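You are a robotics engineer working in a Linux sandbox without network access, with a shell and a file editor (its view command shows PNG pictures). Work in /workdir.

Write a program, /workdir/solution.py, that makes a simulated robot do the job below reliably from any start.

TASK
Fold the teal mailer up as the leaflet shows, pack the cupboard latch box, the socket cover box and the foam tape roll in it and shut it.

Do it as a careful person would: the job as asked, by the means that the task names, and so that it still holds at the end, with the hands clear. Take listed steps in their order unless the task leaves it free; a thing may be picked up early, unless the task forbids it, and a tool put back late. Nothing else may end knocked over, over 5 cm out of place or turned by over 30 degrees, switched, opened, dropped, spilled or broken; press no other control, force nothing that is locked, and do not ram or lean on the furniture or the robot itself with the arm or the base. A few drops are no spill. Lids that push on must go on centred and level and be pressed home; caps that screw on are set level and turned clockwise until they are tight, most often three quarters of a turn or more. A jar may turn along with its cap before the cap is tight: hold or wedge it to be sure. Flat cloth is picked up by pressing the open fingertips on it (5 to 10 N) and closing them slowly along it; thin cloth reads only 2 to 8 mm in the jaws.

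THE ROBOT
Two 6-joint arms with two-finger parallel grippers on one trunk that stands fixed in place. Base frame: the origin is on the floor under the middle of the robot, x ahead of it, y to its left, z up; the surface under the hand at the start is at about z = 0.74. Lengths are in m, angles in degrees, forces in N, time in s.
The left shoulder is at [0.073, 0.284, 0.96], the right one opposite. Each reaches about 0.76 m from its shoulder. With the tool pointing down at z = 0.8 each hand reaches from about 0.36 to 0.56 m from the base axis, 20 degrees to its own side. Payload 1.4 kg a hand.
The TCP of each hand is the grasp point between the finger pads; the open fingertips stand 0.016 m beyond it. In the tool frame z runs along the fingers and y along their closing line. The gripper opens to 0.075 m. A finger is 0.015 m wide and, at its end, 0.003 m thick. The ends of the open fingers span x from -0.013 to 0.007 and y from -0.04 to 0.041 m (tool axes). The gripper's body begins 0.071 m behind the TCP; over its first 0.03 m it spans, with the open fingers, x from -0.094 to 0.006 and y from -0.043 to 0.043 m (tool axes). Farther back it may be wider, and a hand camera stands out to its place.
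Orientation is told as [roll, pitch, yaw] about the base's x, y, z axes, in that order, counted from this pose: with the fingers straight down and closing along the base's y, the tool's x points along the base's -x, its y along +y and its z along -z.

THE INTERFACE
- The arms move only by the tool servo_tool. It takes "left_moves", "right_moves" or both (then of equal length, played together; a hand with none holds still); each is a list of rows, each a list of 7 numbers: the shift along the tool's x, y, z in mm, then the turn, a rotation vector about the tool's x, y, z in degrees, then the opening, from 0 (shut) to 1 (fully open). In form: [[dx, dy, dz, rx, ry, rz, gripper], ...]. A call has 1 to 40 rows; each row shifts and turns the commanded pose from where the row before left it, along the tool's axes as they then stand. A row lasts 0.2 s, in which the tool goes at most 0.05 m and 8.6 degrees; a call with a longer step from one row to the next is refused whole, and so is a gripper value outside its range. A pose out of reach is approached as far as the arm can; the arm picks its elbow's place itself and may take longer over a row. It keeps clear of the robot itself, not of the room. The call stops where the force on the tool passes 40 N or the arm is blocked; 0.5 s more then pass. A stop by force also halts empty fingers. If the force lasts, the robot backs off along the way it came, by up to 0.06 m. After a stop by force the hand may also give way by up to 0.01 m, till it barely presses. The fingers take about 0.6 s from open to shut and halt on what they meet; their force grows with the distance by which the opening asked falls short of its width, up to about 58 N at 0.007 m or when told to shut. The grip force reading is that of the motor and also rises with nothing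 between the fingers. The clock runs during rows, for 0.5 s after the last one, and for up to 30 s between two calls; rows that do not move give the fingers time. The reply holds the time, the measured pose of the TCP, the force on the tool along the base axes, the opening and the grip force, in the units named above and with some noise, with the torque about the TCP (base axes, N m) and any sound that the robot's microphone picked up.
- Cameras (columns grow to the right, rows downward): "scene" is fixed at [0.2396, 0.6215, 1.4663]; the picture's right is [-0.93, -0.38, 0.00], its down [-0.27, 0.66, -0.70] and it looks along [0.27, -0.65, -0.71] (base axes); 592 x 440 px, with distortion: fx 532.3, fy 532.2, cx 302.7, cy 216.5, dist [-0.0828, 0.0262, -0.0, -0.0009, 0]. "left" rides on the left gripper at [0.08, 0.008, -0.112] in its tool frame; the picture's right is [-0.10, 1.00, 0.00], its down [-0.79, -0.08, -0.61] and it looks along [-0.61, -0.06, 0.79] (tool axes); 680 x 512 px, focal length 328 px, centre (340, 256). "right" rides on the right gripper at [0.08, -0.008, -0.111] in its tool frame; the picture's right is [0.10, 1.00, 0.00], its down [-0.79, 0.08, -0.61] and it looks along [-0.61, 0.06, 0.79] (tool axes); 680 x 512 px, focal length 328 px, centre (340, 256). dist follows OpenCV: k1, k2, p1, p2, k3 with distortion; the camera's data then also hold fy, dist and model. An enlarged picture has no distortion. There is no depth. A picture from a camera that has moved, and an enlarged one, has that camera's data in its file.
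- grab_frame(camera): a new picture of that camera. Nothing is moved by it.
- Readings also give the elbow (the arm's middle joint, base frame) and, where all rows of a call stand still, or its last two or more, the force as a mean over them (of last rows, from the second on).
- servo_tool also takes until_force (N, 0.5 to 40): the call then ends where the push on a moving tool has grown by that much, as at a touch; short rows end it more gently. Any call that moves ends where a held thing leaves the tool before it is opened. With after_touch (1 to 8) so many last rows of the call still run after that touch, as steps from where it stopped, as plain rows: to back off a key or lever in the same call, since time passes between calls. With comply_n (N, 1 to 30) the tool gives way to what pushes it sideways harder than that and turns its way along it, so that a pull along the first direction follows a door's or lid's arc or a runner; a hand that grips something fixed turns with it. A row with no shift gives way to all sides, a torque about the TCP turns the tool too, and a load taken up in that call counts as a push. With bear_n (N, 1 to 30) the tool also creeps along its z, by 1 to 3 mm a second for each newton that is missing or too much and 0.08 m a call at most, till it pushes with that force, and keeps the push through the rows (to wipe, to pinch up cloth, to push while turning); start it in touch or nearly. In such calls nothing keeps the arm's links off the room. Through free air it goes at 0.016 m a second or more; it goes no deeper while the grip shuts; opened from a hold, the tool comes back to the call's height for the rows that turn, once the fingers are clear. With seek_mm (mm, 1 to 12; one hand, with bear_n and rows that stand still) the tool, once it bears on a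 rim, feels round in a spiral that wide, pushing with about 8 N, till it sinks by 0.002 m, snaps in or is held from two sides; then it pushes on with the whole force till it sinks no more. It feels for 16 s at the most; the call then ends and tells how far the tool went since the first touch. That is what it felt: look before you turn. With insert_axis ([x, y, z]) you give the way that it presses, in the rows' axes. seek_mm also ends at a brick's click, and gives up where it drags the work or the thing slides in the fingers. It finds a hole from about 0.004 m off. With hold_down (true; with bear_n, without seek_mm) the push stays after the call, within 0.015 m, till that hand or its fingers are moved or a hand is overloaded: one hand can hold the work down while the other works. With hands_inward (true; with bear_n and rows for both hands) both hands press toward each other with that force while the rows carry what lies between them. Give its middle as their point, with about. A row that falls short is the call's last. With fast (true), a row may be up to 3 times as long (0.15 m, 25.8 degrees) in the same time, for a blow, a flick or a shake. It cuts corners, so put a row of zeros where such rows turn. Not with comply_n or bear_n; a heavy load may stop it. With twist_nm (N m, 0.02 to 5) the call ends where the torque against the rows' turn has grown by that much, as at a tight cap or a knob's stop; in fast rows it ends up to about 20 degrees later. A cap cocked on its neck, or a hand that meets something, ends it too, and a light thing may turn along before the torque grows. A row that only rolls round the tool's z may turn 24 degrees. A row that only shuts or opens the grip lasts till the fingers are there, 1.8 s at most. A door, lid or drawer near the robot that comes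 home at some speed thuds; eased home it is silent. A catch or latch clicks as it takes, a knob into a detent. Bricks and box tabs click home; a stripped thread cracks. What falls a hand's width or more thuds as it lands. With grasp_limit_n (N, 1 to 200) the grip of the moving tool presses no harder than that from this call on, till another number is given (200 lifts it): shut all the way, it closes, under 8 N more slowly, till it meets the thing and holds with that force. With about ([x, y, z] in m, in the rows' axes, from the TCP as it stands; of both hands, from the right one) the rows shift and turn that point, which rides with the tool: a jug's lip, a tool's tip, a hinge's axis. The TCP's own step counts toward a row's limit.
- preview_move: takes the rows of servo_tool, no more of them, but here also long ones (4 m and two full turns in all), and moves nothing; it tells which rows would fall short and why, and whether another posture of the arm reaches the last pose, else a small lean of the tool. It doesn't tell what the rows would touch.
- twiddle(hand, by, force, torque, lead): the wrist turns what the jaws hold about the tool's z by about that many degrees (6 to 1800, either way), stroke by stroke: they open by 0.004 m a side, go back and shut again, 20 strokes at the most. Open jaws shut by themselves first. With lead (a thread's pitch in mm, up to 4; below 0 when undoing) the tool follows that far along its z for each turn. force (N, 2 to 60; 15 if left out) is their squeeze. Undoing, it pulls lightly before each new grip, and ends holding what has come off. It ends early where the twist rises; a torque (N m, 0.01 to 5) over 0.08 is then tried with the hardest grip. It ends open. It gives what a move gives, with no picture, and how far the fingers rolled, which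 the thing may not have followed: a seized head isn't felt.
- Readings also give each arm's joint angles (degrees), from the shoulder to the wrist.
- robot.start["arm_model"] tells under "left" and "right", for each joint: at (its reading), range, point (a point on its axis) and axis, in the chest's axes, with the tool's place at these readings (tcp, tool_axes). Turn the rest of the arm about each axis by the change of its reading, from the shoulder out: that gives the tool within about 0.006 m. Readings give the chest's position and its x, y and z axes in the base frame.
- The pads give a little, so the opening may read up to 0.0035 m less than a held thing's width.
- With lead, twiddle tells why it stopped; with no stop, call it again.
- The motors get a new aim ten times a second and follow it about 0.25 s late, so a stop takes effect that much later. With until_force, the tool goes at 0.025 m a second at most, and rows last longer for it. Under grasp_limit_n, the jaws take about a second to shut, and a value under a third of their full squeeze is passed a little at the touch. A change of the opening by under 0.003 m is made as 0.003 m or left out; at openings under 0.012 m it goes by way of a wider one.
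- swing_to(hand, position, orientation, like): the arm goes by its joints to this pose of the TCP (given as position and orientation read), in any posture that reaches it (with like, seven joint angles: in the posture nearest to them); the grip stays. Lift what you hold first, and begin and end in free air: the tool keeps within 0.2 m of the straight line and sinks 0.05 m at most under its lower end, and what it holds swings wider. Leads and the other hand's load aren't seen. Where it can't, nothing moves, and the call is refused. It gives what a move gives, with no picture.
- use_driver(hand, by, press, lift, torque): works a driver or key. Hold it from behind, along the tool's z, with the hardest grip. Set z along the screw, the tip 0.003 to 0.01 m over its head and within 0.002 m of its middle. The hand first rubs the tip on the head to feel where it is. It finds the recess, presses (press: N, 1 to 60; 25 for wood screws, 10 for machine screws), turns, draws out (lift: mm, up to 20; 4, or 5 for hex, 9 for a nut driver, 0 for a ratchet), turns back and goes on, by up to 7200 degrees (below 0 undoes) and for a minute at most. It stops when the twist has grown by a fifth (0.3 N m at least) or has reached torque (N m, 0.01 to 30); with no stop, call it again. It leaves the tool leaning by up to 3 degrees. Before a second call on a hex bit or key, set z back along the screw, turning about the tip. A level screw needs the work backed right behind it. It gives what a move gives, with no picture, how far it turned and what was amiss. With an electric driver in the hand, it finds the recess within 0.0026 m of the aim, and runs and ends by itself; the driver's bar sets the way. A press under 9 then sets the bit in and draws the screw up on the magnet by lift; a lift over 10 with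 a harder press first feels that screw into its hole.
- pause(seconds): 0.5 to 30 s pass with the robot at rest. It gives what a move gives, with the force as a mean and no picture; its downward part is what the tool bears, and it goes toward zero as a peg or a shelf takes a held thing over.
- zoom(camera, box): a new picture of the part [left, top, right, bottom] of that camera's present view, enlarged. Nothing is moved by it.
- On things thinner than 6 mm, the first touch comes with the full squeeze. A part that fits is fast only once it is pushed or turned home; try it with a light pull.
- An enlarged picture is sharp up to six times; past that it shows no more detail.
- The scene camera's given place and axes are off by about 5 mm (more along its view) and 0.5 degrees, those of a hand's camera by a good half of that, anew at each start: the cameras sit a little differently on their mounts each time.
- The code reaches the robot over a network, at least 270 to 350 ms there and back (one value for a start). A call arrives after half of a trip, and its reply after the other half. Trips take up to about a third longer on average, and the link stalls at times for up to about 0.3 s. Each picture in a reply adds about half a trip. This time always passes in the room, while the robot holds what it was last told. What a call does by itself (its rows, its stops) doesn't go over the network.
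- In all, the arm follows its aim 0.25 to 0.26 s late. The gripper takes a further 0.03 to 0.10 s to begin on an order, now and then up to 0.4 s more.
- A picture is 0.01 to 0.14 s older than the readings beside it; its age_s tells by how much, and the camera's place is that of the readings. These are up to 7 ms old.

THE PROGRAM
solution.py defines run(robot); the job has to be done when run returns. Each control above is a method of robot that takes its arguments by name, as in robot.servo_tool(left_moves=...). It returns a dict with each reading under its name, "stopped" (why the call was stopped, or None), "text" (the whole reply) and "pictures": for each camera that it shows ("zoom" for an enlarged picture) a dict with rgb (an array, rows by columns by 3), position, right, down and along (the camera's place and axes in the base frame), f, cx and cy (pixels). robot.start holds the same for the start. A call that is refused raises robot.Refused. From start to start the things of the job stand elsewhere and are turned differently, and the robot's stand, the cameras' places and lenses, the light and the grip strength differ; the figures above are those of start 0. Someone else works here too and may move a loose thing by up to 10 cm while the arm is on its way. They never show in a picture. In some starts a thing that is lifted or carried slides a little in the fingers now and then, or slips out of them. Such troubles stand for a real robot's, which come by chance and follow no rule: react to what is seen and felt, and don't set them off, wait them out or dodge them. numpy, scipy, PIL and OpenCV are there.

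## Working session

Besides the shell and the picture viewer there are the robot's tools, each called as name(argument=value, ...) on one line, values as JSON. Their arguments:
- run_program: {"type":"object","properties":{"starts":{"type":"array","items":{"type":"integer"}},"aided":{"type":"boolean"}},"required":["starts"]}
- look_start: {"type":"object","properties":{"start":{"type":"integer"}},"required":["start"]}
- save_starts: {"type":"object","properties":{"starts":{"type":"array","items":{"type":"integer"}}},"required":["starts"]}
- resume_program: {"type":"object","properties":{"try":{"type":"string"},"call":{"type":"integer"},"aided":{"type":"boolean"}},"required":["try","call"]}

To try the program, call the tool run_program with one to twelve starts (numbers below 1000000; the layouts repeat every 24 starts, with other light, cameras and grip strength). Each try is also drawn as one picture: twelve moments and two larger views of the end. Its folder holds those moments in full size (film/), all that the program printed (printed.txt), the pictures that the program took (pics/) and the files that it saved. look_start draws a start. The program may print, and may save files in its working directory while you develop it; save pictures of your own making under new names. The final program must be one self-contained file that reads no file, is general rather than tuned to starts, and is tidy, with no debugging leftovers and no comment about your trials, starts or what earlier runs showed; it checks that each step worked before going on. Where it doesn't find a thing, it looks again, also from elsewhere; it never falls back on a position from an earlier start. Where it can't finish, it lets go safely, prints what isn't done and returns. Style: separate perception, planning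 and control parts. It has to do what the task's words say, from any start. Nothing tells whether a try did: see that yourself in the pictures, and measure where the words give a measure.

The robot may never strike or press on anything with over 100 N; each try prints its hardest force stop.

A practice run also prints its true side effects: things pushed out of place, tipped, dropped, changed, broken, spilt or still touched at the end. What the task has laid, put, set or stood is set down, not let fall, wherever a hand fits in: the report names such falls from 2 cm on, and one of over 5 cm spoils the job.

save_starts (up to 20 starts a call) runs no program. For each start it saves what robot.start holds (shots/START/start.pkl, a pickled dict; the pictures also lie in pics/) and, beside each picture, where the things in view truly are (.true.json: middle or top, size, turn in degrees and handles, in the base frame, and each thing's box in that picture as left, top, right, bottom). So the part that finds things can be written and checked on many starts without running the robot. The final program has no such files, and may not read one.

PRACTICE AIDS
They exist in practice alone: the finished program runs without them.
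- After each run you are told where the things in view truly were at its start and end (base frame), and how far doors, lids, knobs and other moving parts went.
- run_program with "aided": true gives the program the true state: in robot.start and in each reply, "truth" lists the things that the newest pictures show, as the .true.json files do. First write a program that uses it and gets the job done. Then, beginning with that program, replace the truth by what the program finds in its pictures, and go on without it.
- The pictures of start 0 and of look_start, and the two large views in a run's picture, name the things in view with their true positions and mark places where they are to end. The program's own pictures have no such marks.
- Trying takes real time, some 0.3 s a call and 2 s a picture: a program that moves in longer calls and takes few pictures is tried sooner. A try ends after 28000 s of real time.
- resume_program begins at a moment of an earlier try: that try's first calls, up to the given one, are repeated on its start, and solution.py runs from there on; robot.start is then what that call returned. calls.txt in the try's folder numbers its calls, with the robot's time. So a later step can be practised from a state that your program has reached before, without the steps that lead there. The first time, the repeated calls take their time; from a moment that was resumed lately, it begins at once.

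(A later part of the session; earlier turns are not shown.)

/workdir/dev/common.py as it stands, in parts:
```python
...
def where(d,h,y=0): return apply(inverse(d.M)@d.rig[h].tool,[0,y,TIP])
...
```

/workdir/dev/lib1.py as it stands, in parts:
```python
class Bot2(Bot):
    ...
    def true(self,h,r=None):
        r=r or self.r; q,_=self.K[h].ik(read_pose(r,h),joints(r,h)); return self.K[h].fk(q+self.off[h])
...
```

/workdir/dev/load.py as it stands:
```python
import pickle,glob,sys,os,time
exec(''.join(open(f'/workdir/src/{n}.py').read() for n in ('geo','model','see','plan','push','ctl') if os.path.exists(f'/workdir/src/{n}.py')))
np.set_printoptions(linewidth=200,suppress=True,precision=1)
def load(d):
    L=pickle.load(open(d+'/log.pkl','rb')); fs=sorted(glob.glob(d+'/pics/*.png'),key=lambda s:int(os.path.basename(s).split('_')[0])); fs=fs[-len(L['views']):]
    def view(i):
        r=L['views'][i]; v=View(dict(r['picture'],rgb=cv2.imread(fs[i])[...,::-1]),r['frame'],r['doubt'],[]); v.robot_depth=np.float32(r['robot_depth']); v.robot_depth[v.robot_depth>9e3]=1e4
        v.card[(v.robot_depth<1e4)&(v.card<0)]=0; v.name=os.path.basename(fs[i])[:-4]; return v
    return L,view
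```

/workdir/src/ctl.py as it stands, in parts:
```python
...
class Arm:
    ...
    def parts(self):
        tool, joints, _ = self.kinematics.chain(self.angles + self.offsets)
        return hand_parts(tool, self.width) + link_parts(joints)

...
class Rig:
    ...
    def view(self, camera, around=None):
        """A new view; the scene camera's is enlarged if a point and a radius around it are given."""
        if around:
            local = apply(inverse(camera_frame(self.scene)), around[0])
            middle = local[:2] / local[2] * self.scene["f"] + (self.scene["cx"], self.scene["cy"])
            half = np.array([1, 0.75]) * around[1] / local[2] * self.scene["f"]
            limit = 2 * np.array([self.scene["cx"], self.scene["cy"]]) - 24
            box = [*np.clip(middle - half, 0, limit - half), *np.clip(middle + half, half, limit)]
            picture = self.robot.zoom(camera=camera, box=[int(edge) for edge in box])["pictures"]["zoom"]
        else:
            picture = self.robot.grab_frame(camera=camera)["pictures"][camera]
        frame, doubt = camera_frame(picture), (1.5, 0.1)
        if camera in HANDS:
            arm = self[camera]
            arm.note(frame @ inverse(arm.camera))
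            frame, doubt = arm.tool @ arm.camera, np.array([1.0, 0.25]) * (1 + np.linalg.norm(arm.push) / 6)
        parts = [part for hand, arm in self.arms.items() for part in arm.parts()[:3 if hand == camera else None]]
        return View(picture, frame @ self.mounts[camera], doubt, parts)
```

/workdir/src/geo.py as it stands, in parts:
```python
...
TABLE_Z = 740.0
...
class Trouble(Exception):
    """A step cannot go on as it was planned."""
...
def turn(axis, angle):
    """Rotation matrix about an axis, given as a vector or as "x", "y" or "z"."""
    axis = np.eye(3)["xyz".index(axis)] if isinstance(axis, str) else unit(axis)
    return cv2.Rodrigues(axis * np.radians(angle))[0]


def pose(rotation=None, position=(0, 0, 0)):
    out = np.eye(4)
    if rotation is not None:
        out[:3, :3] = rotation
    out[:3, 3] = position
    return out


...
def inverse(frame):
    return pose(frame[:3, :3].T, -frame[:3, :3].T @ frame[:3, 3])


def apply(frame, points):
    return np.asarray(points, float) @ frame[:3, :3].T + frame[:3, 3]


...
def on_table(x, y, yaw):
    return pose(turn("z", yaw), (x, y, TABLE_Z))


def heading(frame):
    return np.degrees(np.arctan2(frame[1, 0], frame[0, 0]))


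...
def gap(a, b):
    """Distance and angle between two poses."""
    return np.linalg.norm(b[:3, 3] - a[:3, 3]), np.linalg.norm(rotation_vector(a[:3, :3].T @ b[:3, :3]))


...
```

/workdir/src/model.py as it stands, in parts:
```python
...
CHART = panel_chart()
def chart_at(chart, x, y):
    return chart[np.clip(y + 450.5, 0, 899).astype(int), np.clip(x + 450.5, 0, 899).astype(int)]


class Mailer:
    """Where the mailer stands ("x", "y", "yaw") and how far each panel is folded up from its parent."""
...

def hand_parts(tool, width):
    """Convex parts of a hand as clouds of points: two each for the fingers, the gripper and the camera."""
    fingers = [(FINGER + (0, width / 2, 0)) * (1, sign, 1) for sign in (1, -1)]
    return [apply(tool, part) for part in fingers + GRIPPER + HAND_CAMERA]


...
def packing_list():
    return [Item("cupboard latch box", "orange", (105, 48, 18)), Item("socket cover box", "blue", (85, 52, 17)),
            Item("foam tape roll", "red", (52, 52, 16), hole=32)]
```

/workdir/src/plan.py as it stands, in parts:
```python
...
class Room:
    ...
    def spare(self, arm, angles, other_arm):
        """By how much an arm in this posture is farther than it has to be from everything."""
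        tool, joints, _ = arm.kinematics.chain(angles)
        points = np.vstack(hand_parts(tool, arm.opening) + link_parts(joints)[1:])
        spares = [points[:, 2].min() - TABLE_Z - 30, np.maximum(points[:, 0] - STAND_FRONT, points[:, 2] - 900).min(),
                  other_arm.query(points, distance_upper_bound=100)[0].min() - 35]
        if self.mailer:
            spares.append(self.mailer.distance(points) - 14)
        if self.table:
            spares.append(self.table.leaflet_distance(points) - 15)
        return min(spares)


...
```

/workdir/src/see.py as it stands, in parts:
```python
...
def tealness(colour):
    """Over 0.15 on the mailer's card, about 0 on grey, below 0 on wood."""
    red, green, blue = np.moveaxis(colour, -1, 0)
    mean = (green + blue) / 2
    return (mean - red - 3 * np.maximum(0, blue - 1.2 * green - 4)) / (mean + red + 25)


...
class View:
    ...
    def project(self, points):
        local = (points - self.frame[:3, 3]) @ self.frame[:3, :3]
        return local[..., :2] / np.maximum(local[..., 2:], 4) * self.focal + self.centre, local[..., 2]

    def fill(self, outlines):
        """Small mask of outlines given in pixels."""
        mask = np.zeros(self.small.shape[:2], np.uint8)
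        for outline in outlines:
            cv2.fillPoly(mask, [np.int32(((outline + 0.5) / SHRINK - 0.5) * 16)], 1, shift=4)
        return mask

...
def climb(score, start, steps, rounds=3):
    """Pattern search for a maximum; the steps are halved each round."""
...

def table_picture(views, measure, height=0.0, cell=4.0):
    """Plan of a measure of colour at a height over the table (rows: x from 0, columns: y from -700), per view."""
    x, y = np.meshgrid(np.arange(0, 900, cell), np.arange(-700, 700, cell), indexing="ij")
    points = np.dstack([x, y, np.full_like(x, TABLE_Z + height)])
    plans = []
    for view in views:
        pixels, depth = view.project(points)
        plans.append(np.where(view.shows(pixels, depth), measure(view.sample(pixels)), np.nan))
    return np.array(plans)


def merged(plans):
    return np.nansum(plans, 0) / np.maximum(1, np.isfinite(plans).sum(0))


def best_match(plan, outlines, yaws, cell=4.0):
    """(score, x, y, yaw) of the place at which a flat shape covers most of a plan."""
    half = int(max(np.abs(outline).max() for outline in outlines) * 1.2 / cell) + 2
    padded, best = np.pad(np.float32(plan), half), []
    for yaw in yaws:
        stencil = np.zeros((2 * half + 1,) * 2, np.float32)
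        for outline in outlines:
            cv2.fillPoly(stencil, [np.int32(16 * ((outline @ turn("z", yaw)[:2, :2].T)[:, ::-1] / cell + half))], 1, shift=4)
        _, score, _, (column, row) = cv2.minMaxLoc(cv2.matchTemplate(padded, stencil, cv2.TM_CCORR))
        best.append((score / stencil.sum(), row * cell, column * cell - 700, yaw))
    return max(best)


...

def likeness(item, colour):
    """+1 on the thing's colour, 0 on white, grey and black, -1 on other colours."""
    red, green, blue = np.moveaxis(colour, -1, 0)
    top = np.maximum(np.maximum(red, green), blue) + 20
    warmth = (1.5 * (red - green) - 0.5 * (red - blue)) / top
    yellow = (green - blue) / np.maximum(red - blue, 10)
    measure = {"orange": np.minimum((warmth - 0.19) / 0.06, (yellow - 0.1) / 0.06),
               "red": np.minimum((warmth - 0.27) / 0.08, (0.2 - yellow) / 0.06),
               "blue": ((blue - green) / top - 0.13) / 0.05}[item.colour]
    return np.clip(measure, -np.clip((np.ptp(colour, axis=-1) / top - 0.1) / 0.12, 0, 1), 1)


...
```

View /workdir/dev/a.png

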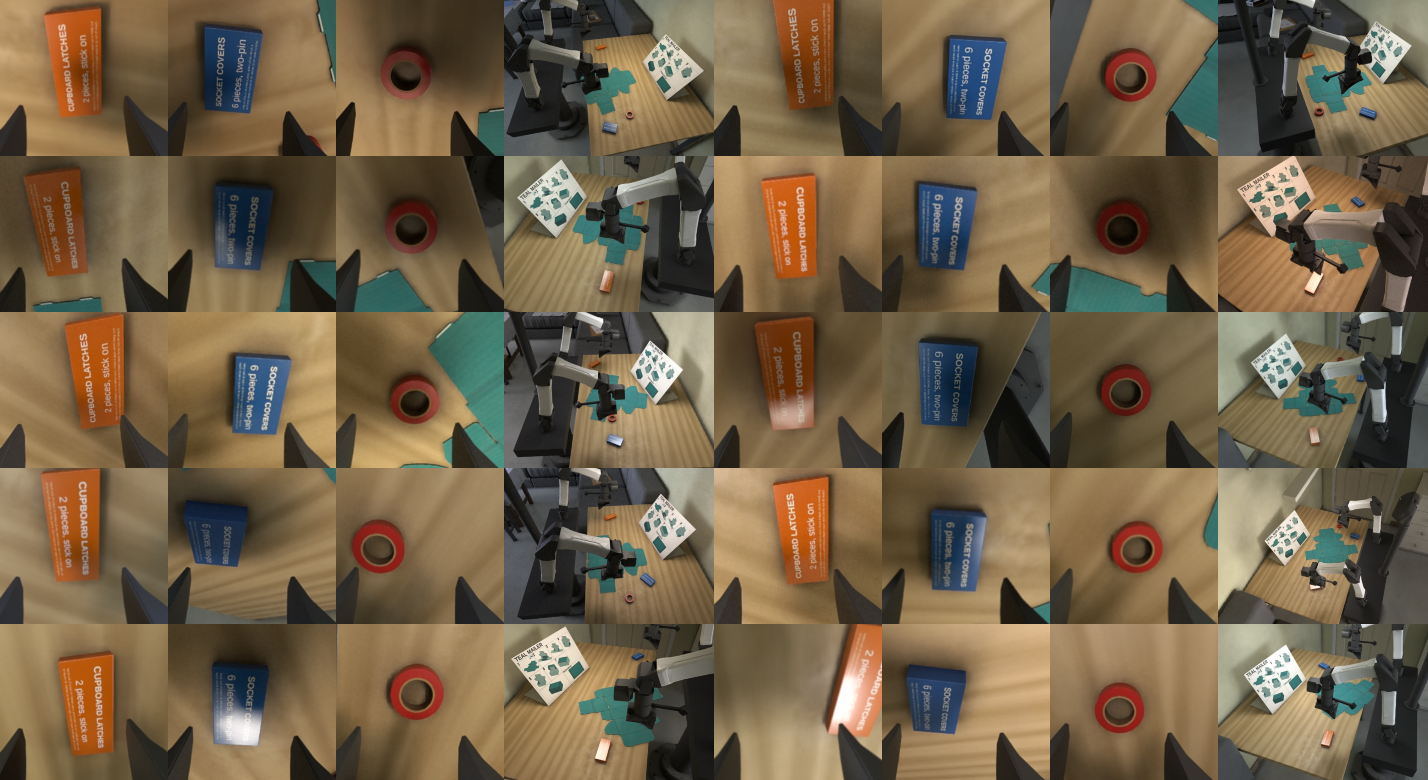

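```bash
cd /workdir; python3 - <<'E'
s=open('src/see.py').read()
a=s.index('def likeness(item, colour):')
s=s[:a]+'''def yellowness(colour):
    return (colour[..., 0] - colour[..., 2]) / (colour[..., 0] + colour[..., 2] + 20)


def likeness(item, colour):
    """+1 on the thing's colour, -1 on wood and card, 0 on white, grey and black."""
    red, green, blue = np.moveaxis(colour, -1, 0)
    top = np.maximum(np.maximum(red, green), blue) + 20
    warmth = (1.5 * (red - green) - 0.5 * (red - blue)) / top
    yellow = (green - blue) / np.maximum(red - blue, 10)
    measure = {"orange": np.minimum((warmth - 0.17) / 0.06, (yellow - 0.2) / 0.06),
               "red": np.minimum((warmth - 0.22) / 0.08, (0.24 - yellow) / 0.06),
               "blue": ((blue - green) / top - 0.1) / 0.06}[item.colour]
    ground = np.clip(np.maximum(yellowness(colour) - 0.06, tealness(colour) - 0.05) / 0.1, 0, 1)
    return np.clip(measure, -ground, 1)


def find_item(item, views, where):
    """Place of a thing that lies on the table within a mask of the plan, or None."""
    plans = np.maximum(0, table_picture(views, lambda colour: likeness(item, colour), item.size[2]))
    plans -= np.maximum(0, [cv2.blur(np.nan_to_num(plan), (61, 61)) - 0.1 for plan in plans]) * 2
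    plan = np.nansum(plans, 0) / np.sqrt(np.maximum(1, np.isfinite(plans).sum(0)))
    score, *place = best_match(plan * where, [item.top], [0] if item.round else range(0, 180, 10))
    return on_table(*place) if score > 0.25 else None


def fit_item(item, view, place):
    """A thing's place, sharpened in a near view, and the share of its silhouette that has its colour."""
    colours = likeness(item, view.small) * (view.robot_depth == 1e4)

    def moved(values):
        return place @ pose(turn("z", values[2]), (*values[:2], 0))

    def outline(values):
        pixels = cv2.convexHull(np.float32(view.project(apply(moved(values), item.hull))[0]))[:, 0]
        return view.fill([pixels])

    best, _ = climb(lambda values: (outline(values) * colours).sum(), (0, 0, 0), (4, 4, 0 if item.round else 4), 4)
    return moved(best), (outline(best) * (colours > 0.3)).sum() / max(1, outline(best).sum())


def plan_cells(points):
    """Rows and columns of the plan for points of the base frame."""
    return (np.clip(points[..., 0] / CELL + 0.5, 0, PLAN_SHAPE[0] - 1).astype(int),
            np.clip((points[..., 1] - PLAN_RIGHT) / CELL + 0.5, 0, PLAN_SHAPE[1] - 1).astype(int))


def disc(radius):
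    return cv2.getStructuringElement(cv2.MORPH_ELLIPSE, (2 * round(radius / CELL) + 1,) * 2)


class Table:
    """The table top in plan: how far it reaches, and where the leaflet stands on it."""

    def __init__(self, views, blank):
        plans = table_picture(views, yellowness)
        card = np.uint8(chart_at(CHART, *np.moveaxis(apply(inverse(blank.place), plan_points(0))[..., :2], -1, 0)) >= 0)
        beside = cv2.dilate(card, disc(70)) > cv2.dilate(card, disc(15))
        usual = [np.nanpercentile(np.r_[plan[beside], 0.25], 60) for plan in plans]
        woody = merged(np.clip(plans / np.clip(usual, 0.12, 0.45)[:, None, None] * 4 - 2.2, -1, 1))
        wood = cv2.morphologyEx(np.uint8(woody > 0), cv2.MORPH_OPEN, disc(20))
        _, labels = cv2.connectedComponents(wood)
        middle = cv2.dilate(card, disc(90)) * wood > 0
        self.top = np.zeros(PLAN_SHAPE, np.uint8)
        if middle.sum() < 500:
            raise Trouble("the table top is not to be made out")
        cv2.fillConvexPoly(self.top, cv2.convexHull(cv2.findNonZero(np.uint8(np.isin(labels, labels[middle])))), 1)
        self.edge = CELL * float(np.median(self.top[:, np.abs(plan_points(0)[0, :, 1]) < 250].argmax(0)))
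        standing = (woody < 0) & (cv2.dilate(card, disc(12)) == 0) & (plan_points(0)[..., 0] > self.edge + 250)
        standing = cv2.morphologyEx(np.uint8(standing & (np.abs(plan_points(0)[..., 1]) < 400)), cv2.MORPH_OPEN, disc(45))
        self.leaflet = CELL * cv2.distanceTransform(1 - cv2.dilate(standing, disc(16)) * (woody < 0).astype(np.uint8), cv2.DIST_L2, 3)
        self.margin = CELL * cv2.distanceTransform(self.top, cv2.DIST_L2, 3)

    def leaflet_distance(self, points):
        """The leaflet leans back from its foot."""
        return (self.leaflet[plan_cells(points)] + 0.4 * np.maximum(0, points[:, 2] - TABLE_Z)).min()
'''
s=s.replace('''def table_picture(views, measure, height=0.0, cell=4.0):
    """Plan of a measure of colour at a height over the table (rows: x from 0, columns: y from -700), per view."""
    x, y = np.meshgrid(np.arange(0, 900, cell), np.arange(-700, 700, cell), indexing="ij")
    points = np.dstack([x, y, np.full_like(x, TABLE_Z + height)])
    plans = []
''','''CELL, PLAN_RIGHT, PLAN_SHAPE = 4.0, -700.0, (225, 350)  # plans of the table: rows run along x, columns along y


def plan_points(height):
    x, y = CELL * np.indices(PLAN_SHAPE)
    return np.dstack([x, y + PLAN_RIGHT, np.full_like(x, TABLE_Z + height)])


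def table_picture(views, measure, height=0.0):
    """For each view, the plan of a measure of colour at a height over the table."""
    points, plans = plan_points(height), []
''').replace('def best_match(plan, outlines, yaws, cell=4.0):','def best_match(plan, outlines, yaws):').replace('/ cell','/ CELL').replace('row * cell, column * cell - 700','row * CELL, column * CELL + PLAN_RIGHT')
open('src/see.py','w').write(s)
E
cat > dev/t5.py <<'E'
exec(open('dev/load.py').read())
import warnings; warnings.simplefilter('error')
tiles=[]; _bm=best_match
def best_match(*a):
    global SC; r=_bm(*a); SC=r[0]; return r
for d in sorted(glob.glob('runs/055_*')):
    L,view=load(d); V=[view(i) for i in range(L['first'],L['first']+7)]; out=[]
    T=Table(V,Mailer(L['mailer'])); where=T.margin>0
    for item in packing_list():
        t=L['truth'][item.name]; c=np.array(t['centre'][:2])*1000
        P0=find_item(item,V,where); sc=SC
        w2=where.copy()
        if P0 is not None: cv2.circle(w2.view(np.uint8),(int((P0[1,3]+700)/4),int(P0[0,3]/4)),20,0,-1)
        find_item(item,V,w2); s2=SC
        v=view(L['close'][item.name]); P=find_item(item,[v],where)
        if P is None or P0 is None: out.append(f'{sc:.2f}/{s2:.2f} None {SC:.2f}'); continue
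        P,share=fit_item(item,v,P)
        out.append(f"{sc:.2f}/{s2:.2f} {gap(P,P0)[0]:.0f} {SC:.2f} {share:.2f} {np.r_[P[:2,3]-c,0 if item.round else (heading(P)-t['yaw']+90)%180-90].round()}")
    print(d[9:],T.edge,' | '.join(out))
    W=table_picture(V,yellowness); im=cv2.applyColorMap(np.uint8(np.clip(merged(W)*500,0,255)),cv2.COLORMAP_JET); im[(T.margin>0)&(T.margin<6)]=255; im[(T.leaflet>0)&(T.leaflet<6)]=(255,0,255); tiles.append(im[::-1,::-1])
cv2.imwrite('dev/a.png',np.vstack([np.hstack(tiles[k:k+5]) for k in (0,5)]))
E
python3 dev/t5.py
```

```text
Exception ignored in: <_io.FileIO name='runs/055_start12/log.pkl' mode='rb' closefd=True>
Traceback (most recent call last):
  File "<string>", line 5, in load
ResourceWarning: unclosed file <_io.BufferedReader name='runs/055_start12/log.pkl'>
Traceback (most recent call last):
  File "/workdir/dev/t5.py", line 8, in <module>
    T=Table(V,Mailer(L['mailer'])); where=T.margin>0
  File "<string>", line 712, in __init__
RuntimeWarning: overflow encountered in multiply
```

View /workdir/dev/a.png

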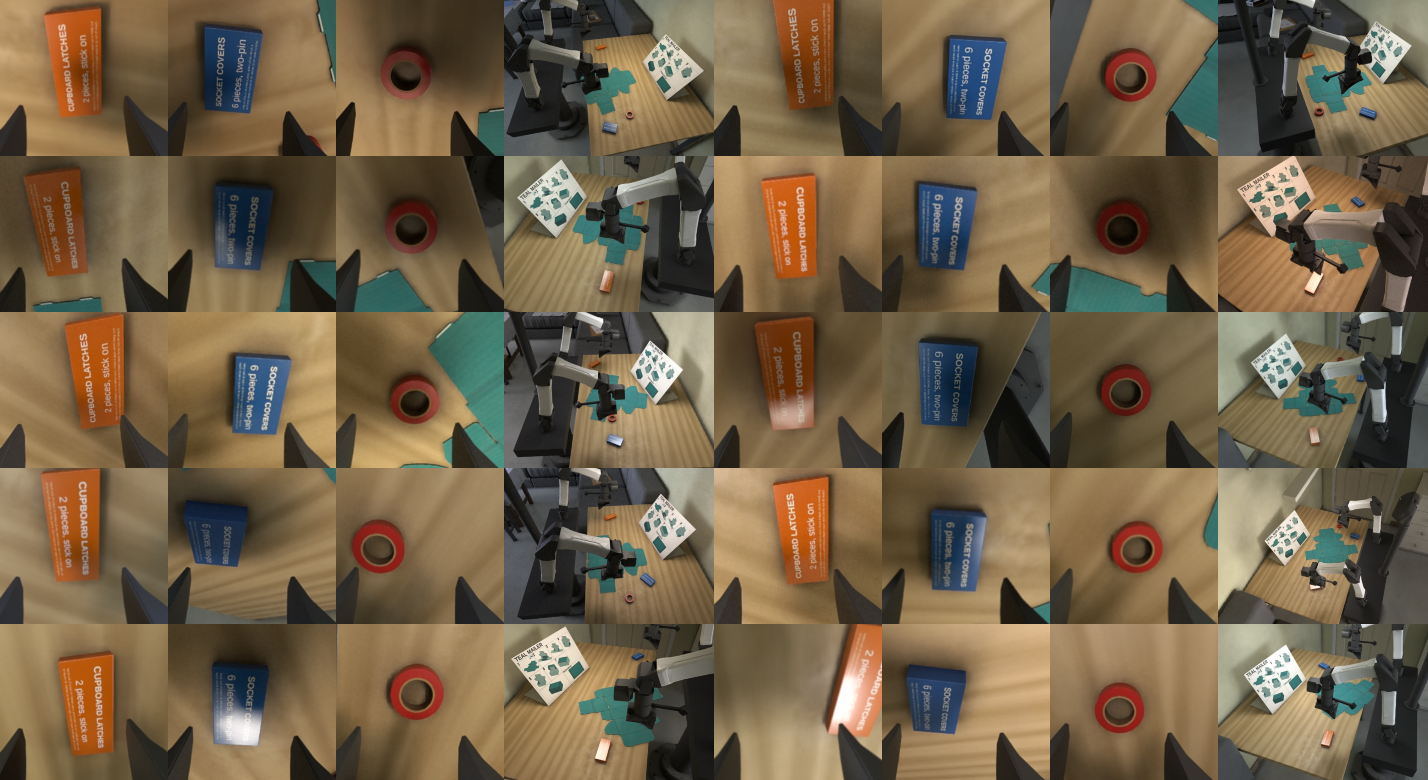

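```bash
cd /workdir; python3 - <<'E'
s=open('src/see.py').read()
s=s.replace('''        self.leaflet = CELL * cv2.distanceTransform(1 - cv2.dilate(standing, disc(16)) * (woody < 0).astype(np.uint8), cv2.DIST_L2, 3)
        self.margin = CELL * cv2.distanceTransform(self.top, cv2.DIST_L2, 3)
''','''        self.leaflet = distances((cv2.dilate(standing, disc(16)) > 0) & (woody < 0))
        self.margin = distances(self.top == 0)
''').replace('''class Table:''','''def distances(mask):
    """Plan of the distance from a mask."""
    return CELL * np.minimum(200, cv2.distanceTransform(np.uint8(~mask), cv2.DIST_L2, 3))


class Table:''')
open('src/see.py','w').write(s)
E
sed -i "s/simplefilter('error')/simplefilter('error',RuntimeWarning)/" dev/t5.py; python3 dev/t5.py
```

```text
start12 324.0 1.35/0.25 2 0.80 0.87 [-4.  3. -1.] | 1.07/0.00 8 0.78 0.82 [-4. -6.  2.] | 0.80/0.00 10 0.56 0.43 [-3. -2.  0.]
start15 228.0 0.84/0.08 4 0.72 0.80 [-9.  6.  3.] | 1.33/0.00 9 0.56 0.62 [ 4.  4. -1.] | 0.65/0.00 8 0.56 0.45 [1. 2. 0.]
start16 180.0 0.98/0.16 21 0.77 0.89 [-25.  16.   4.] | 0.96/0.00 8 0.70 0.75 [19. 16.  5.] | 1.00/0.00 11 0.50 0.42 [11. 20.  0.]
start19 212.0 1.27/0.11 0 0.79 0.82 [-11.  -3.  -4.] | 1.47/0.20 8 0.80 0.84 [-18. -17.  -2.] | 0.77/0.00 5 0.60 0.50 [-24. -17.   0.]
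start2 316.0 1.00/0.08 8 0.79 0.83 [-14.  16.   1.] | 1.38/0.00 8 0.35 0.42 [4. 7. 8.] | 0.84/0.00 3 0.58 0.48 [2. 8. 0.]
start21 180.0 0.76/0.13 3 0.76 0.82 [-19.  17.   2.] | 1.53/0.00 6 0.82 0.86 [17. 15.  1.] | 0.91/0.00 3 0.60 0.48 [9. 5. 0.]
start22 172.0 0.90/0.05 8 0.81 0.89 [-5. -1.  1.] | 1.22/0.00 8 0.75 0.77 [-2. -7.  2.] | 0.65/0.00 9 0.55 0.46 [-2. -0.  0.]
start4 232.0 0.66/0.21 4 0.57 0.70 [-3.  8.  0.] | 0.82/0.00 2 0.75 0.77 [ 3. -0.  1.] | 0.85/0.00 6 0.59 0.46 [6. 3. 0.]
start7 172.0 1.14/0.16 7 0.78 0.89 [-16.  12.   2.] | 0.96/0.00 5 0.62 0.69 [10.  4.  3.] | 0.89/0.00 6 0.58 0.48 [17.  7.  0.]
start8 240.0 0.76/0.07 73 0.48 0.58 [-9. -4.  1.] | 1.55/0.00 11 0.78 0.84 [ -0. -17.  -1.] | 0.72/0.00 0 0.62 0.50 [ -6. -13.   0.]
```

View /workdir/dev/a.png

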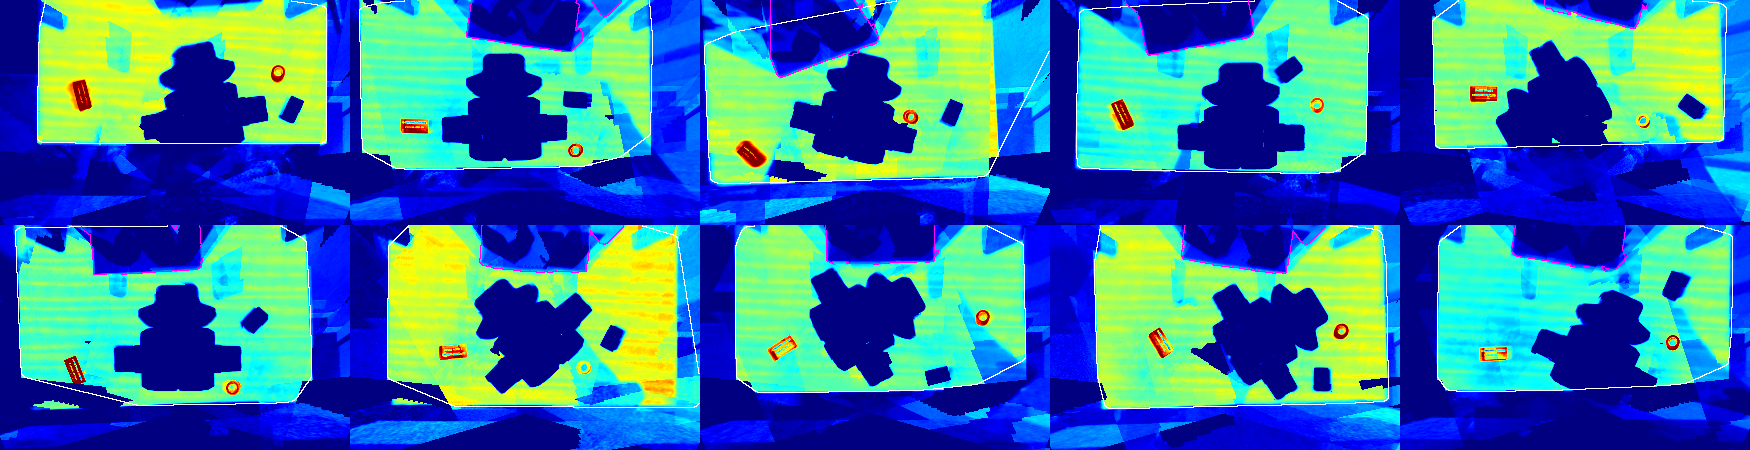

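```bash
cd /workdir; python3 - <<'E'
s=open('src/see.py').read()
a=s.index('class Table:')
s=s[:a]+'''class Table:
    """The table top: its front edge and sides, and where the leaflet stands on it."""

    def __init__(self, views, blank):
        x, y, _ = np.moveaxis(plan_points(0), -1, 0)
        from_card = distances(chart_at(CHART, *np.moveaxis(apply(inverse(blank.place), plan_points(0))[..., :2], -1, 0)) >= 0)
        plans = table_picture(views, yellowness)
        usual = [np.nanpercentile(np.r_[plan[(15 < from_card) & (from_card < 70)], 0.25], 60) for plan in plans]
        woody = merged(np.clip(plans / np.clip(usual, 0.12, 0.45)[:, None, None], 0, 1.1))
        wood = cv2.morphologyEx(np.uint8(woody > 0.64), cv2.MORPH_OPEN, disc(16)) > 0
        if (wood & (from_card < 90)).sum() < 500:
            raise Trouble("the table top is not to be made out")
        self.front = float(np.percentile(np.where(wood, x, 400).min(0)[np.abs(y[0]) < 420], 30))
        band = (self.front + 40 < x[:, 0]) & (x[:, 0] < self.front + 300)
        self.right, self.left = np.median((y * wood)[band].min(1)), np.median((y * wood)[band].max(1))
        foreign = (woody < 0.45) & np.isfinite(plans).any(0) & (from_card > 12) & (x > 540) & (self.right + 50 < y) & (y < self.left - 50)
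        self.leaflet = distances(foreign & (distances(cv2.morphologyEx(np.uint8(foreign), cv2.MORPH_OPEN, disc(45)) > 0) < 25))

    def margin(self, points):
        """How far points are inside the table's edges."""
        return np.minimum(points[..., 0] - self.front, np.minimum(self.left - points[..., 1], points[..., 1] - self.right))

    def leaflet_distance(self, points):
        """Distances from the leaflet, which leans back from its foot."""
        return self.leaflet[plan_cells(points)] + 0.4 * np.maximum(0, points[..., 2] - TABLE_Z)
'''
open('src/see.py','w').write(s)
s=open('src/plan.py').read()
s=s.replace('self.table.leaflet_distance(points) - 15','self.table.leaflet_distance(points).min() - 15')
open('src/plan.py','w').write(s)
s=open('src/ctl.py').read()
s=s.replace('''        parts = [part for hand, arm in self.arms.items() for part in arm.parts()[:3 if hand == camera else None]]
''','''        parts = [part for hand, arm in self.arms.items() for index, part in enumerate(arm.parts())
                 if hand != camera or index in SEEN_BY_OWN_CAMERA]
''')
open('src/ctl.py','w').write(s)
s=open('src/model.py').read()
s=s.replace('''def hand_parts(''','''SEEN_BY_OWN_CAMERA = (0, 1, 2, 6, 7)  # of the hand's and the links' parts


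def hand_parts(''',1).replace('% 2])\n\n\nSEEN','% 2])\nSEEN')
open('src/model.py','w').write(s)
E
sed -i 's/where=T.margin>0/mg=T.margin(plan_points(0)); where=mg>0/; s/(T.margin>0)&(T.margin<6)/(mg>0)\&(mg<6)/; s/T.edge,.*$/T.front,T.left,T.right)/' dev/t5.py; python3 dev/t5.py; python3 - <<'E'
import json,glob
for s in (16,17):
    for t in json.load(open(glob.glob(f'/workdir/shots/{s}/pics/*scene.true.json')[0]))['things'] if isinstance(json.load(open(glob.glob(f'/workdir/shots/{s}/pics/*scene.true.json')[0])),dict) else json.load(open(glob.glob(f'/workdir/shots/{s}/pics/*scene.true.json')[0])):
        if 'mailer' not in t['name'] or t['name']=='teal mailer': print({k:v for k,v in t.items() if k!='box'})
E
```

```text
start12 328.0 544.0 -608.0
start15 232.0 648.0 -504.0
start16 188.0 664.0 -488.0
start19 220.0 592.0 -568.0
start2 332.0 560.0 -592.0
start21 188.0 612.0 -544.0
start22 180.0 544.0 -608.0
start4 232.0 552.0 -600.0
start7 176.0 508.0 -648.0
start8 236.0 548.0 -616.0
{'name': 'teal mailer', 'centre': [0.389, 0.067, 0.741], 'size': [0.186, 0.108, 0.003], 'yaw': -105.0, 'tilt': 0, 'foot_top_z': [0.74, 0.743]}
{'name': 'cupboard latch box', 'centre': [0.292, 0.468, 0.749], 'size': [0.105, 0.048, 0.018], 'yaw': -136.0, 'tilt': 0, 'foot_top_z': [0.74, 0.758]}
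{'name': 'socket cover box', 'centre': [0.429, -0.329, 0.748], 'size': [0.085, 0.052, 0.017], 'yaw': -26.0, 'tilt': 0, 'foot_top_z': [0.74, 0.757]}
{'name': 'foam tape roll', 'centre': [0.421, -0.164, 0.748], 'size': [0.052, 0.052, 0.016], 'yaw': 29.0, 'tilt': 0, 'foot_top_z': [0.74, 0.756]}
{'name': 'teal mailer', 'centre': [0.455, -0.011, 0.741], 'size': [0.186, 0.108, 0.003], 'yaw': 125.0, 'tilt': 0, 'foot_top_z': [0.74, 0.743]}
{'name': 'cupboard latch box', 'centre': [0.441, 0.298, 0.749], 'size': [0.105, 0.048, 0.018], 'yaw': -16.0, 'tilt': 0, 'foot_top_z': [0.74, 0.758]}
{'name': 'socket cover box', 'centre': [0.23, -0.325, 0.748], 'size': [0.085, 0.052, 0.017], 'yaw': -100.0, 'tilt': 0, 'foot_top_z': [0.74, 0.757]}
{'name': 'foam tape roll', 'centre': [0.525, -0.406, 0.748], 'size': [0.052, 0.052, 0.016], 'yaw': 116.0, 'tilt': 0, 'foot_top_z': [0.74, 0.756]}
```

View /workdir/dev/a.png

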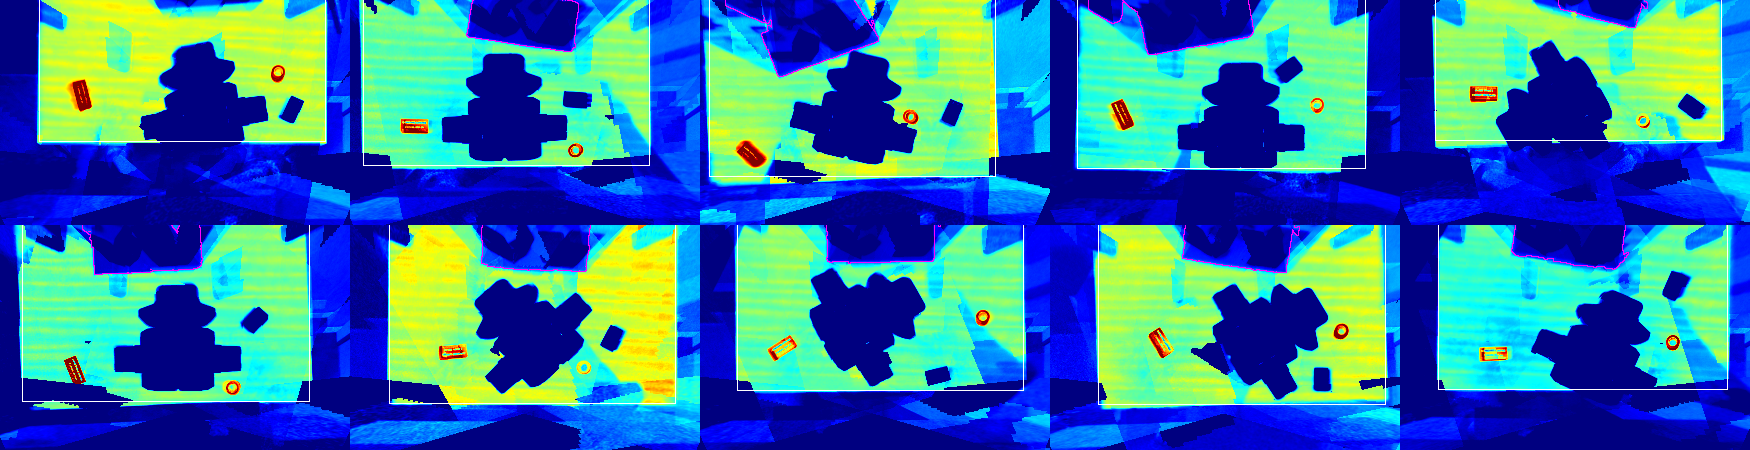

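```bash
cd /workdir; cat dev/harness.py | cut -c1-260; sed -n 1,75p dev/mock.py | cut -c1-220
```

```text
# ---- dev harness
import pickle, base64, json
np.set_printoptions(linewidth=200, suppress=True, precision=1)
MOCK = globals().get('MOCK', False); DEV = []; LOG = []
class Proxy:
    def __init__(self, robot, n=0, start=None): self._r = robot; self.n = n; self.start = start or robot.start; self.Refused = robot.Refused
    def __getattr__(self, k):
        f = getattr(self._r, k)
        def g(**a):
            r = f(**a); self.n += 1
            extra = [l for l in r.get('text', '').split('\n') if l and not l.startswith(('left', 'right', 'chest', 'time'))] if k == 'servo_tool' else []
            extra = [l for l in extra if not l.startswith('stops so far')]
            if extra: print('     ~', r.get('time'), ' | '.join(extra)[:300])
            return r
        return g
NAMES = {'front wall':'front','back wall':'back','lid':'lid','tuck flap':'flap'}
def short(n):
    n = n.replace('teal mailer ', '')
    return NAMES.get(n, n.replace(' wall top', ' top').replace(' wall', '').replace(' lid wing', ' wing'))
def abbr(n): return n if ' ' not in n else ''.join(w[0] for w in n.split()).upper()
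class Dev:
    def __init__(self, robot):
        DEV.append(self)
        if CKPT:
            cks = pickle.loads(base64.b64decode(CKPT)); ck = min(cks, key=lambda c: abs(c['time'] - robot.start['time']) + np.abs(np.array(c['lp']) - robot.start['left_position']).sum())
            self.__dict__.update(ck['dev']); self.robot = Proxy(robot, ck['n'])
            self.rig = Rig.__new__(Rig); self.rig.robot = self.robot; self.rig.arms = {}
            for h in HANDS:
                a = Arm.__new__(Arm); a.push = np.zeros(3); a.__dict__.update(ck['arms'][h]); k = Kinematics.__new__(Kinematics); k.__dict__.update(a.kinematics); a.kinematics = k; self.rig.arms[h] = a
            self.rig.take(robot.start)
        else:
            self.robot = Proxy(robot); self.rig = Rig(self.robot); self.folds = {}; self.things = {}
            self.st = min(CAL, key=lambda s: np.abs(np.array(CAL[s]['key']) - robot.start['left_position']).sum())
            for h in HANDS: self.rig[h].offsets = np.array(CAL[self.st]['off'][h]); self.rig[h].resync()
            self.M = None; self.show(robot.start)
    def checkpoint(self, name):
        d = {k: v for k, v in self.__dict__.items() if k not in ('robot', 'rig')}
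        arms = {h: dict(a.__dict__, kinematics=a.kinematics.__dict__) for h, a in self.rig.arms.items()}
        self.rig.take(self.robot.pause(seconds=0.5))
        pickle.dump(dict(dev=d, arms=arms, n=self.robot.n, time=self.rig.reply['time'], lp=self.rig.reply['left_position']), open(f'ck_{name}.pkl', 'wb')); print('CHECKPOINT', name, self.robot.n)
    def truth(self, label='', cam='scene', zoom=True, M=None, **folds):
        self.folds.update({k.replace('_', ' '): v for k, v in folds.items()})
        if MOCK:
            if M is not None: self.M = M
            return SNAP(self, label)
        if cam == 'scene' and zoom:
            c = self.scene; q = np.array([c['right'], c['down'], c['along']]) @ (apply(self.M, [20, 0, 50]) / 1000 - c['position'])
            u, v = q[:2] / q[2] * c['f'] + [c['cx'], c['cy']]; w = 0.27 / q[2] * c['f']
            r = self.robot.zoom(camera='scene', box=[int(max(0, u - w)), int(max(0, v - w * .75)), int(min(591, u + w)), int(min(439, v + w * .75))])
        else: r = self.robot.grab_frame(camera=cam)
        return self.show(r, label)
    def show(self, r, label=''):
        if 'scene' in r.get('pictures', {}): self.scene = {k: v for k, v in r['pictures']['scene'].items() if k != 'rgb'}
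        T = {t['name']: t for t in r.get('truth', [])}; self.things.update(T)
        now = {short(n): t['now'] for n, t in T.items() if 'now' in t}; self.folds.update(now)
        m = T.get('teal mailer')
        if m:
            yaw = m['yaw'] + 90; ax = [np.degrees(np.arctan2(t['axis'][1], t['axis'][0])) + d for n, d in (('left outer wall', 0), ('right outer wall', 180), ('front wall', -90), ('back wall', 90)) for t in [T.get('teal mailer ' + n)] if t]
            yaw += np.sum([wrap(a - yaw) for a in ax if abs(wrap(a - yaw)) < 2]) / (1 + len(ax))
            self.M = on_table(m['centre'][0] * 1000, m['centre'][1] * 1000, wrap(yaw))
        print(f'  [{label}]', *((self.M[:2, 3].round(), round(heading(self.M), 1), f"tilt {m['tilt']}" if m['tilt'] else '') if m else ()), ' '.join(f'{abbr(n)}={a:.0f}' for n, a in sorted(now.items()) if abs(a) > 0.7))
        return T
    def move(self, left=None, right=None, g=None, say=False, **k):
        P = {h: [(self.M @ p[0], self.M[:3, :3] @ p[1], *p[2:]) if isinstance(p, tuple) else self.M @ p for p in (path if isinstance(path, list) else [path])] for h, path in (('left', left), ('right', right)) if path is not None}
        for h in P:
            if g is not None: self.rig[h].opening = g
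        ok = self.rig.move(P, **k)
        for h in P:
            a = self.rig[h]; d, ang = gap(a.aim, a.tool)
            if (say or d > 32 or ang > 8) and not MOCK: self.say(h)
        return ok
    def say(self, h):
        a = self.rig[h]; I = inverse(self.M); p = apply(I @ a.aim, [0, 0, TIP]); q = apply(I @ a.tool, [0, 0, TIP])
        print(f"    t={self.rig.reply['time']} {h[0]} aim {p.round()} d {(q-p).round(1)} ang {gap(a.aim,a.tool)[1]:.1f} F {I[:3,:3]@a.force} w {a.width:.1f}")
def ori(yaw=0, rx=0, ry=0): return turn('y', ry) @ turn('x', rx) @ turn('z', yaw) @ FINGERS_DOWN
def tip(p, R, y=0.0, x=0.0): return pose(R, np.array(p, float) - R @ [x, y, TIP])

def need(ok, what):
    if not ok and not MOCK: raise SystemExit('FAILED: ' + what)
"""offline check: python3 dev/mock.py [RUNPREFIX ckname] ; runs solution.py with a kinematic robot"""
import sys,pickle,json,os,glob,numpy as np,cv2
G={'MOCK':True}; exec(open('solution.py').read(),G); globals().update({k:v for k,v in G.items() if not k.startswith('__')})
def hand_points(w):
    P=[]
    for s in(1,-1):
        for z in (16,11,4,-5,-15,-27,-39,-51,-63):
            d=16-z
            for x in np.linspace(6,-7-d*1.05,max(2,int(d/10)+2)):
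                P+=[[x,s*w/2,z],[x,s*(w/2+3+d*.38),z]]
    P+=[[x,y,z] for x in np.linspace(-94,6,8) for y in np.linspace(-45,45,7) for z in(-71,-101)]
    P+=[[-44+33*np.cos(a),33*np.sin(a),z] for a in np.linspace(0,6.28,10) for z in(-120,-145,-170)]
    P+=[[x,y,z] for x in(65,100) for y in(-24,24) for z in(-100,-140)]+[[x,0,-115] for x in(10,30,50)]
    return np.array(P,float)
def skel(k,q):
    T,p,a=k.chain(q); return np.vstack([np.linspace(p[2],p[3],10),np.linspace(p[3],p[5],5)])
def panel_dist(P,folds):
    out={}
    for n,F in panel_frames(folds).items():
        Q=apply(inverse(F),P); poly=np.array(PANELS[n][3],np.float32)
        near=np.where(np.abs(Q[:,2]-1.5)<25)[0]
        if len(near):
            e=np.array([max(0,-cv2.pointPolygonTest(poly,(float(x),float(y)),True)) for x,y in Q[near,:2]]); out[n]=np.hypot(e,np.maximum(0,np.abs(Q[near,2]-1.5)-1.5)).min()
    return out
class Mock:
    class Refused(Exception): pass
    def __init__(s,st,ck):
        s.start=pickle.load(open(f'shots/{st}/start.pkl','rb')); t=json.load(open(f'shots/{st}/pics/000_scene.true.json')); s.start['truth']=t if isinstance(t,list) else t['things']
        s.K={h:Kinematics(s.start,h) for h in HANDS}; A={h:Arm(s.start,h) for h in HANDS}; s.T={h:A[h].read for h in HANDS}; s.q={h:A[h].angles for h in HANDS}; s.w={h:75 for h in HANDS}; s.t=0; s.shots=[]
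        if ck:
            for h in HANDS: a=ck['arms'][h]; s.T[h]=a['command']; s.q[h]=a['posture']; s.w[h]=a['opening']
            s.t=ck['time']; s.start=s.reply()
    def reply(s):
        r={'stopped':None,'text':'','time':round(s.t,1),'chest position':[0,0,.96],'pictures':{}}
        for h in HANDS:
            r[h+'_position']=s.T[h][:3,3]/1000; r[h+'_orientation']=Rotation.from_matrix(s.T[h][:3,:3]@FINGERS_DOWN).as_euler('xyz',degrees=True); r[h+'_joint angles']=np.insert(s.q[h],2,0); r[h+'_width']=s.w[h]/1000; r[
        return r
    def pause(s,**k): return s.reply()
    zoom=grab_frame=pause
    def servo_tool(s,left_moves=None,right_moves=None,**k):
        R={h:m for h,m in(('left',left_moves),('right',right_moves)) if m}; n=len(next(iter(R.values()))); d=G['DEV'][0]; st={}
        def low(k,v): st[k]=min(st.get(k,1e9),v)
        for i in range(n):
            for h,m in R.items():
                if np.linalg.norm(m[i][:3])>50 or np.linalg.norm(m[i][3:6])>8.6: print('   !!! ROW TOO LONG',h,i)
                s.T[h]=s.T[h]@twist(m[i]); s.q[h],_=s.K[h].solve(s.T[h],s.q[h]); s.w[h]=m[i][6]*75
            Q={h:d.rig[h].offsets+(d.rig[h].posture if np.any(d.rig[h].push) and (h not in R or i==n-1) else s.q[h]) for h in HANDS}; P={h:apply(s.K[h].forward(Q[h]),hand_points(s.w[h])) for h in HANDS}
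            low('arms',np.linalg.norm(skel(s.K['left'],Q['left'])[:,None]-skel(s.K['right'],Q['right']),axis=2).min()); low('hands',np.linalg.norm(P['left'][:,None]-P['right'],axis=2).min())
            for h in R:
                m=np.minimum(s.q[h]-s.K[h].limits[:,0],s.K[h].limits[:,1]-s.q[h]); low(f'{h[0]}J{m.argmin()+1}',m.min()); low(h[0]+'elbow',s.q[h][2]); low(h[0]+'xmin',P[h][P[h][:,2]>820][:,0].min() if (P[h][:,2]>820).any
                low(h[0]+'bodyz',99*np.any(d.rig[h].push)+P[h][np.abs(hand_points(s.w[h])[:,2]-16)>30][:,2].min()-740)
        lim={'arms':170,'hands':25,'elbow':25,'xmin':185,'bodyz':8}
        bad={k:round(v) for k,v in st.items() if v<lim.get(k,lim.get(k[1:],6))}
        s.t+=n*.2+.8
        if bad: print(f'   ?? t={s.t:.0f}',bad)
        return s.reply()
    def snap(s,d,label):
        P={h:apply(inverse(d.M)@d.rig[h].aim,hand_points(s.w[h])) for h in HANDS}
        print('  snap',label,{h[0]:{abbr(n):round(v) for n,v in panel_dist(P[h],d.folds).items() if v<12} for h in HANDS}); s.shots.append((label,dict(d.folds),P))
ck=None; st=10
if len(sys.argv)>2:
    f=sorted(glob.glob(f'runs/{sys.argv[1]}*/ck_{sys.argv[2]}.pkl'))[0]; ck=pickle.load(open(f,'rb')); st=ck['dev']['st']
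elif len(sys.argv)>1: st=int(sys.argv[1])
m=Mock(st,ck); G['SNAP']=m.snap; os.chdir('/tmp'); G['run'](m); os.chdir('/workdir')
tiles=[]
for label,folds,P in m.shots[-8:]:
    im=np.full((230,900,3),255,np.uint8)
    for k,(u,v) in enumerate((([1,0,0],[0,0,-1]),([0,-1,0],[0,0,-1]),([0,-1,0],[-1,0,0]))):
        f=lambda Q:np.int32(np.c_[Q@u,Q@v]*.7+[150+300*k,210 if k<2 else 125])
        for n,F in panel_frames(folds).items(): cv2.polylines(im,[f(apply(F,np.c_[PANELS[n][3],np.full(len(PANELS[n][3]),1.5)]))],True,(120,120,0),1)
        for h,c in(('left',(0,0,220)),('right',(220,0,0))):
            for p in f(P[h]): cv2.circle(im,tuple(map(int,p)),1,c,-1)
    cv2.putText(im,label,(3,14),0,.5,(0,0,0)); tiles.append(im)
if tiles:
    tiles+=[tiles[0]*0]*(len(tiles)%2); cv2.imwrite('dev/a.png',np.vstack([np.hstack(tiles[i:i+2]) for i in range(0,len(tiles),2)]))
```

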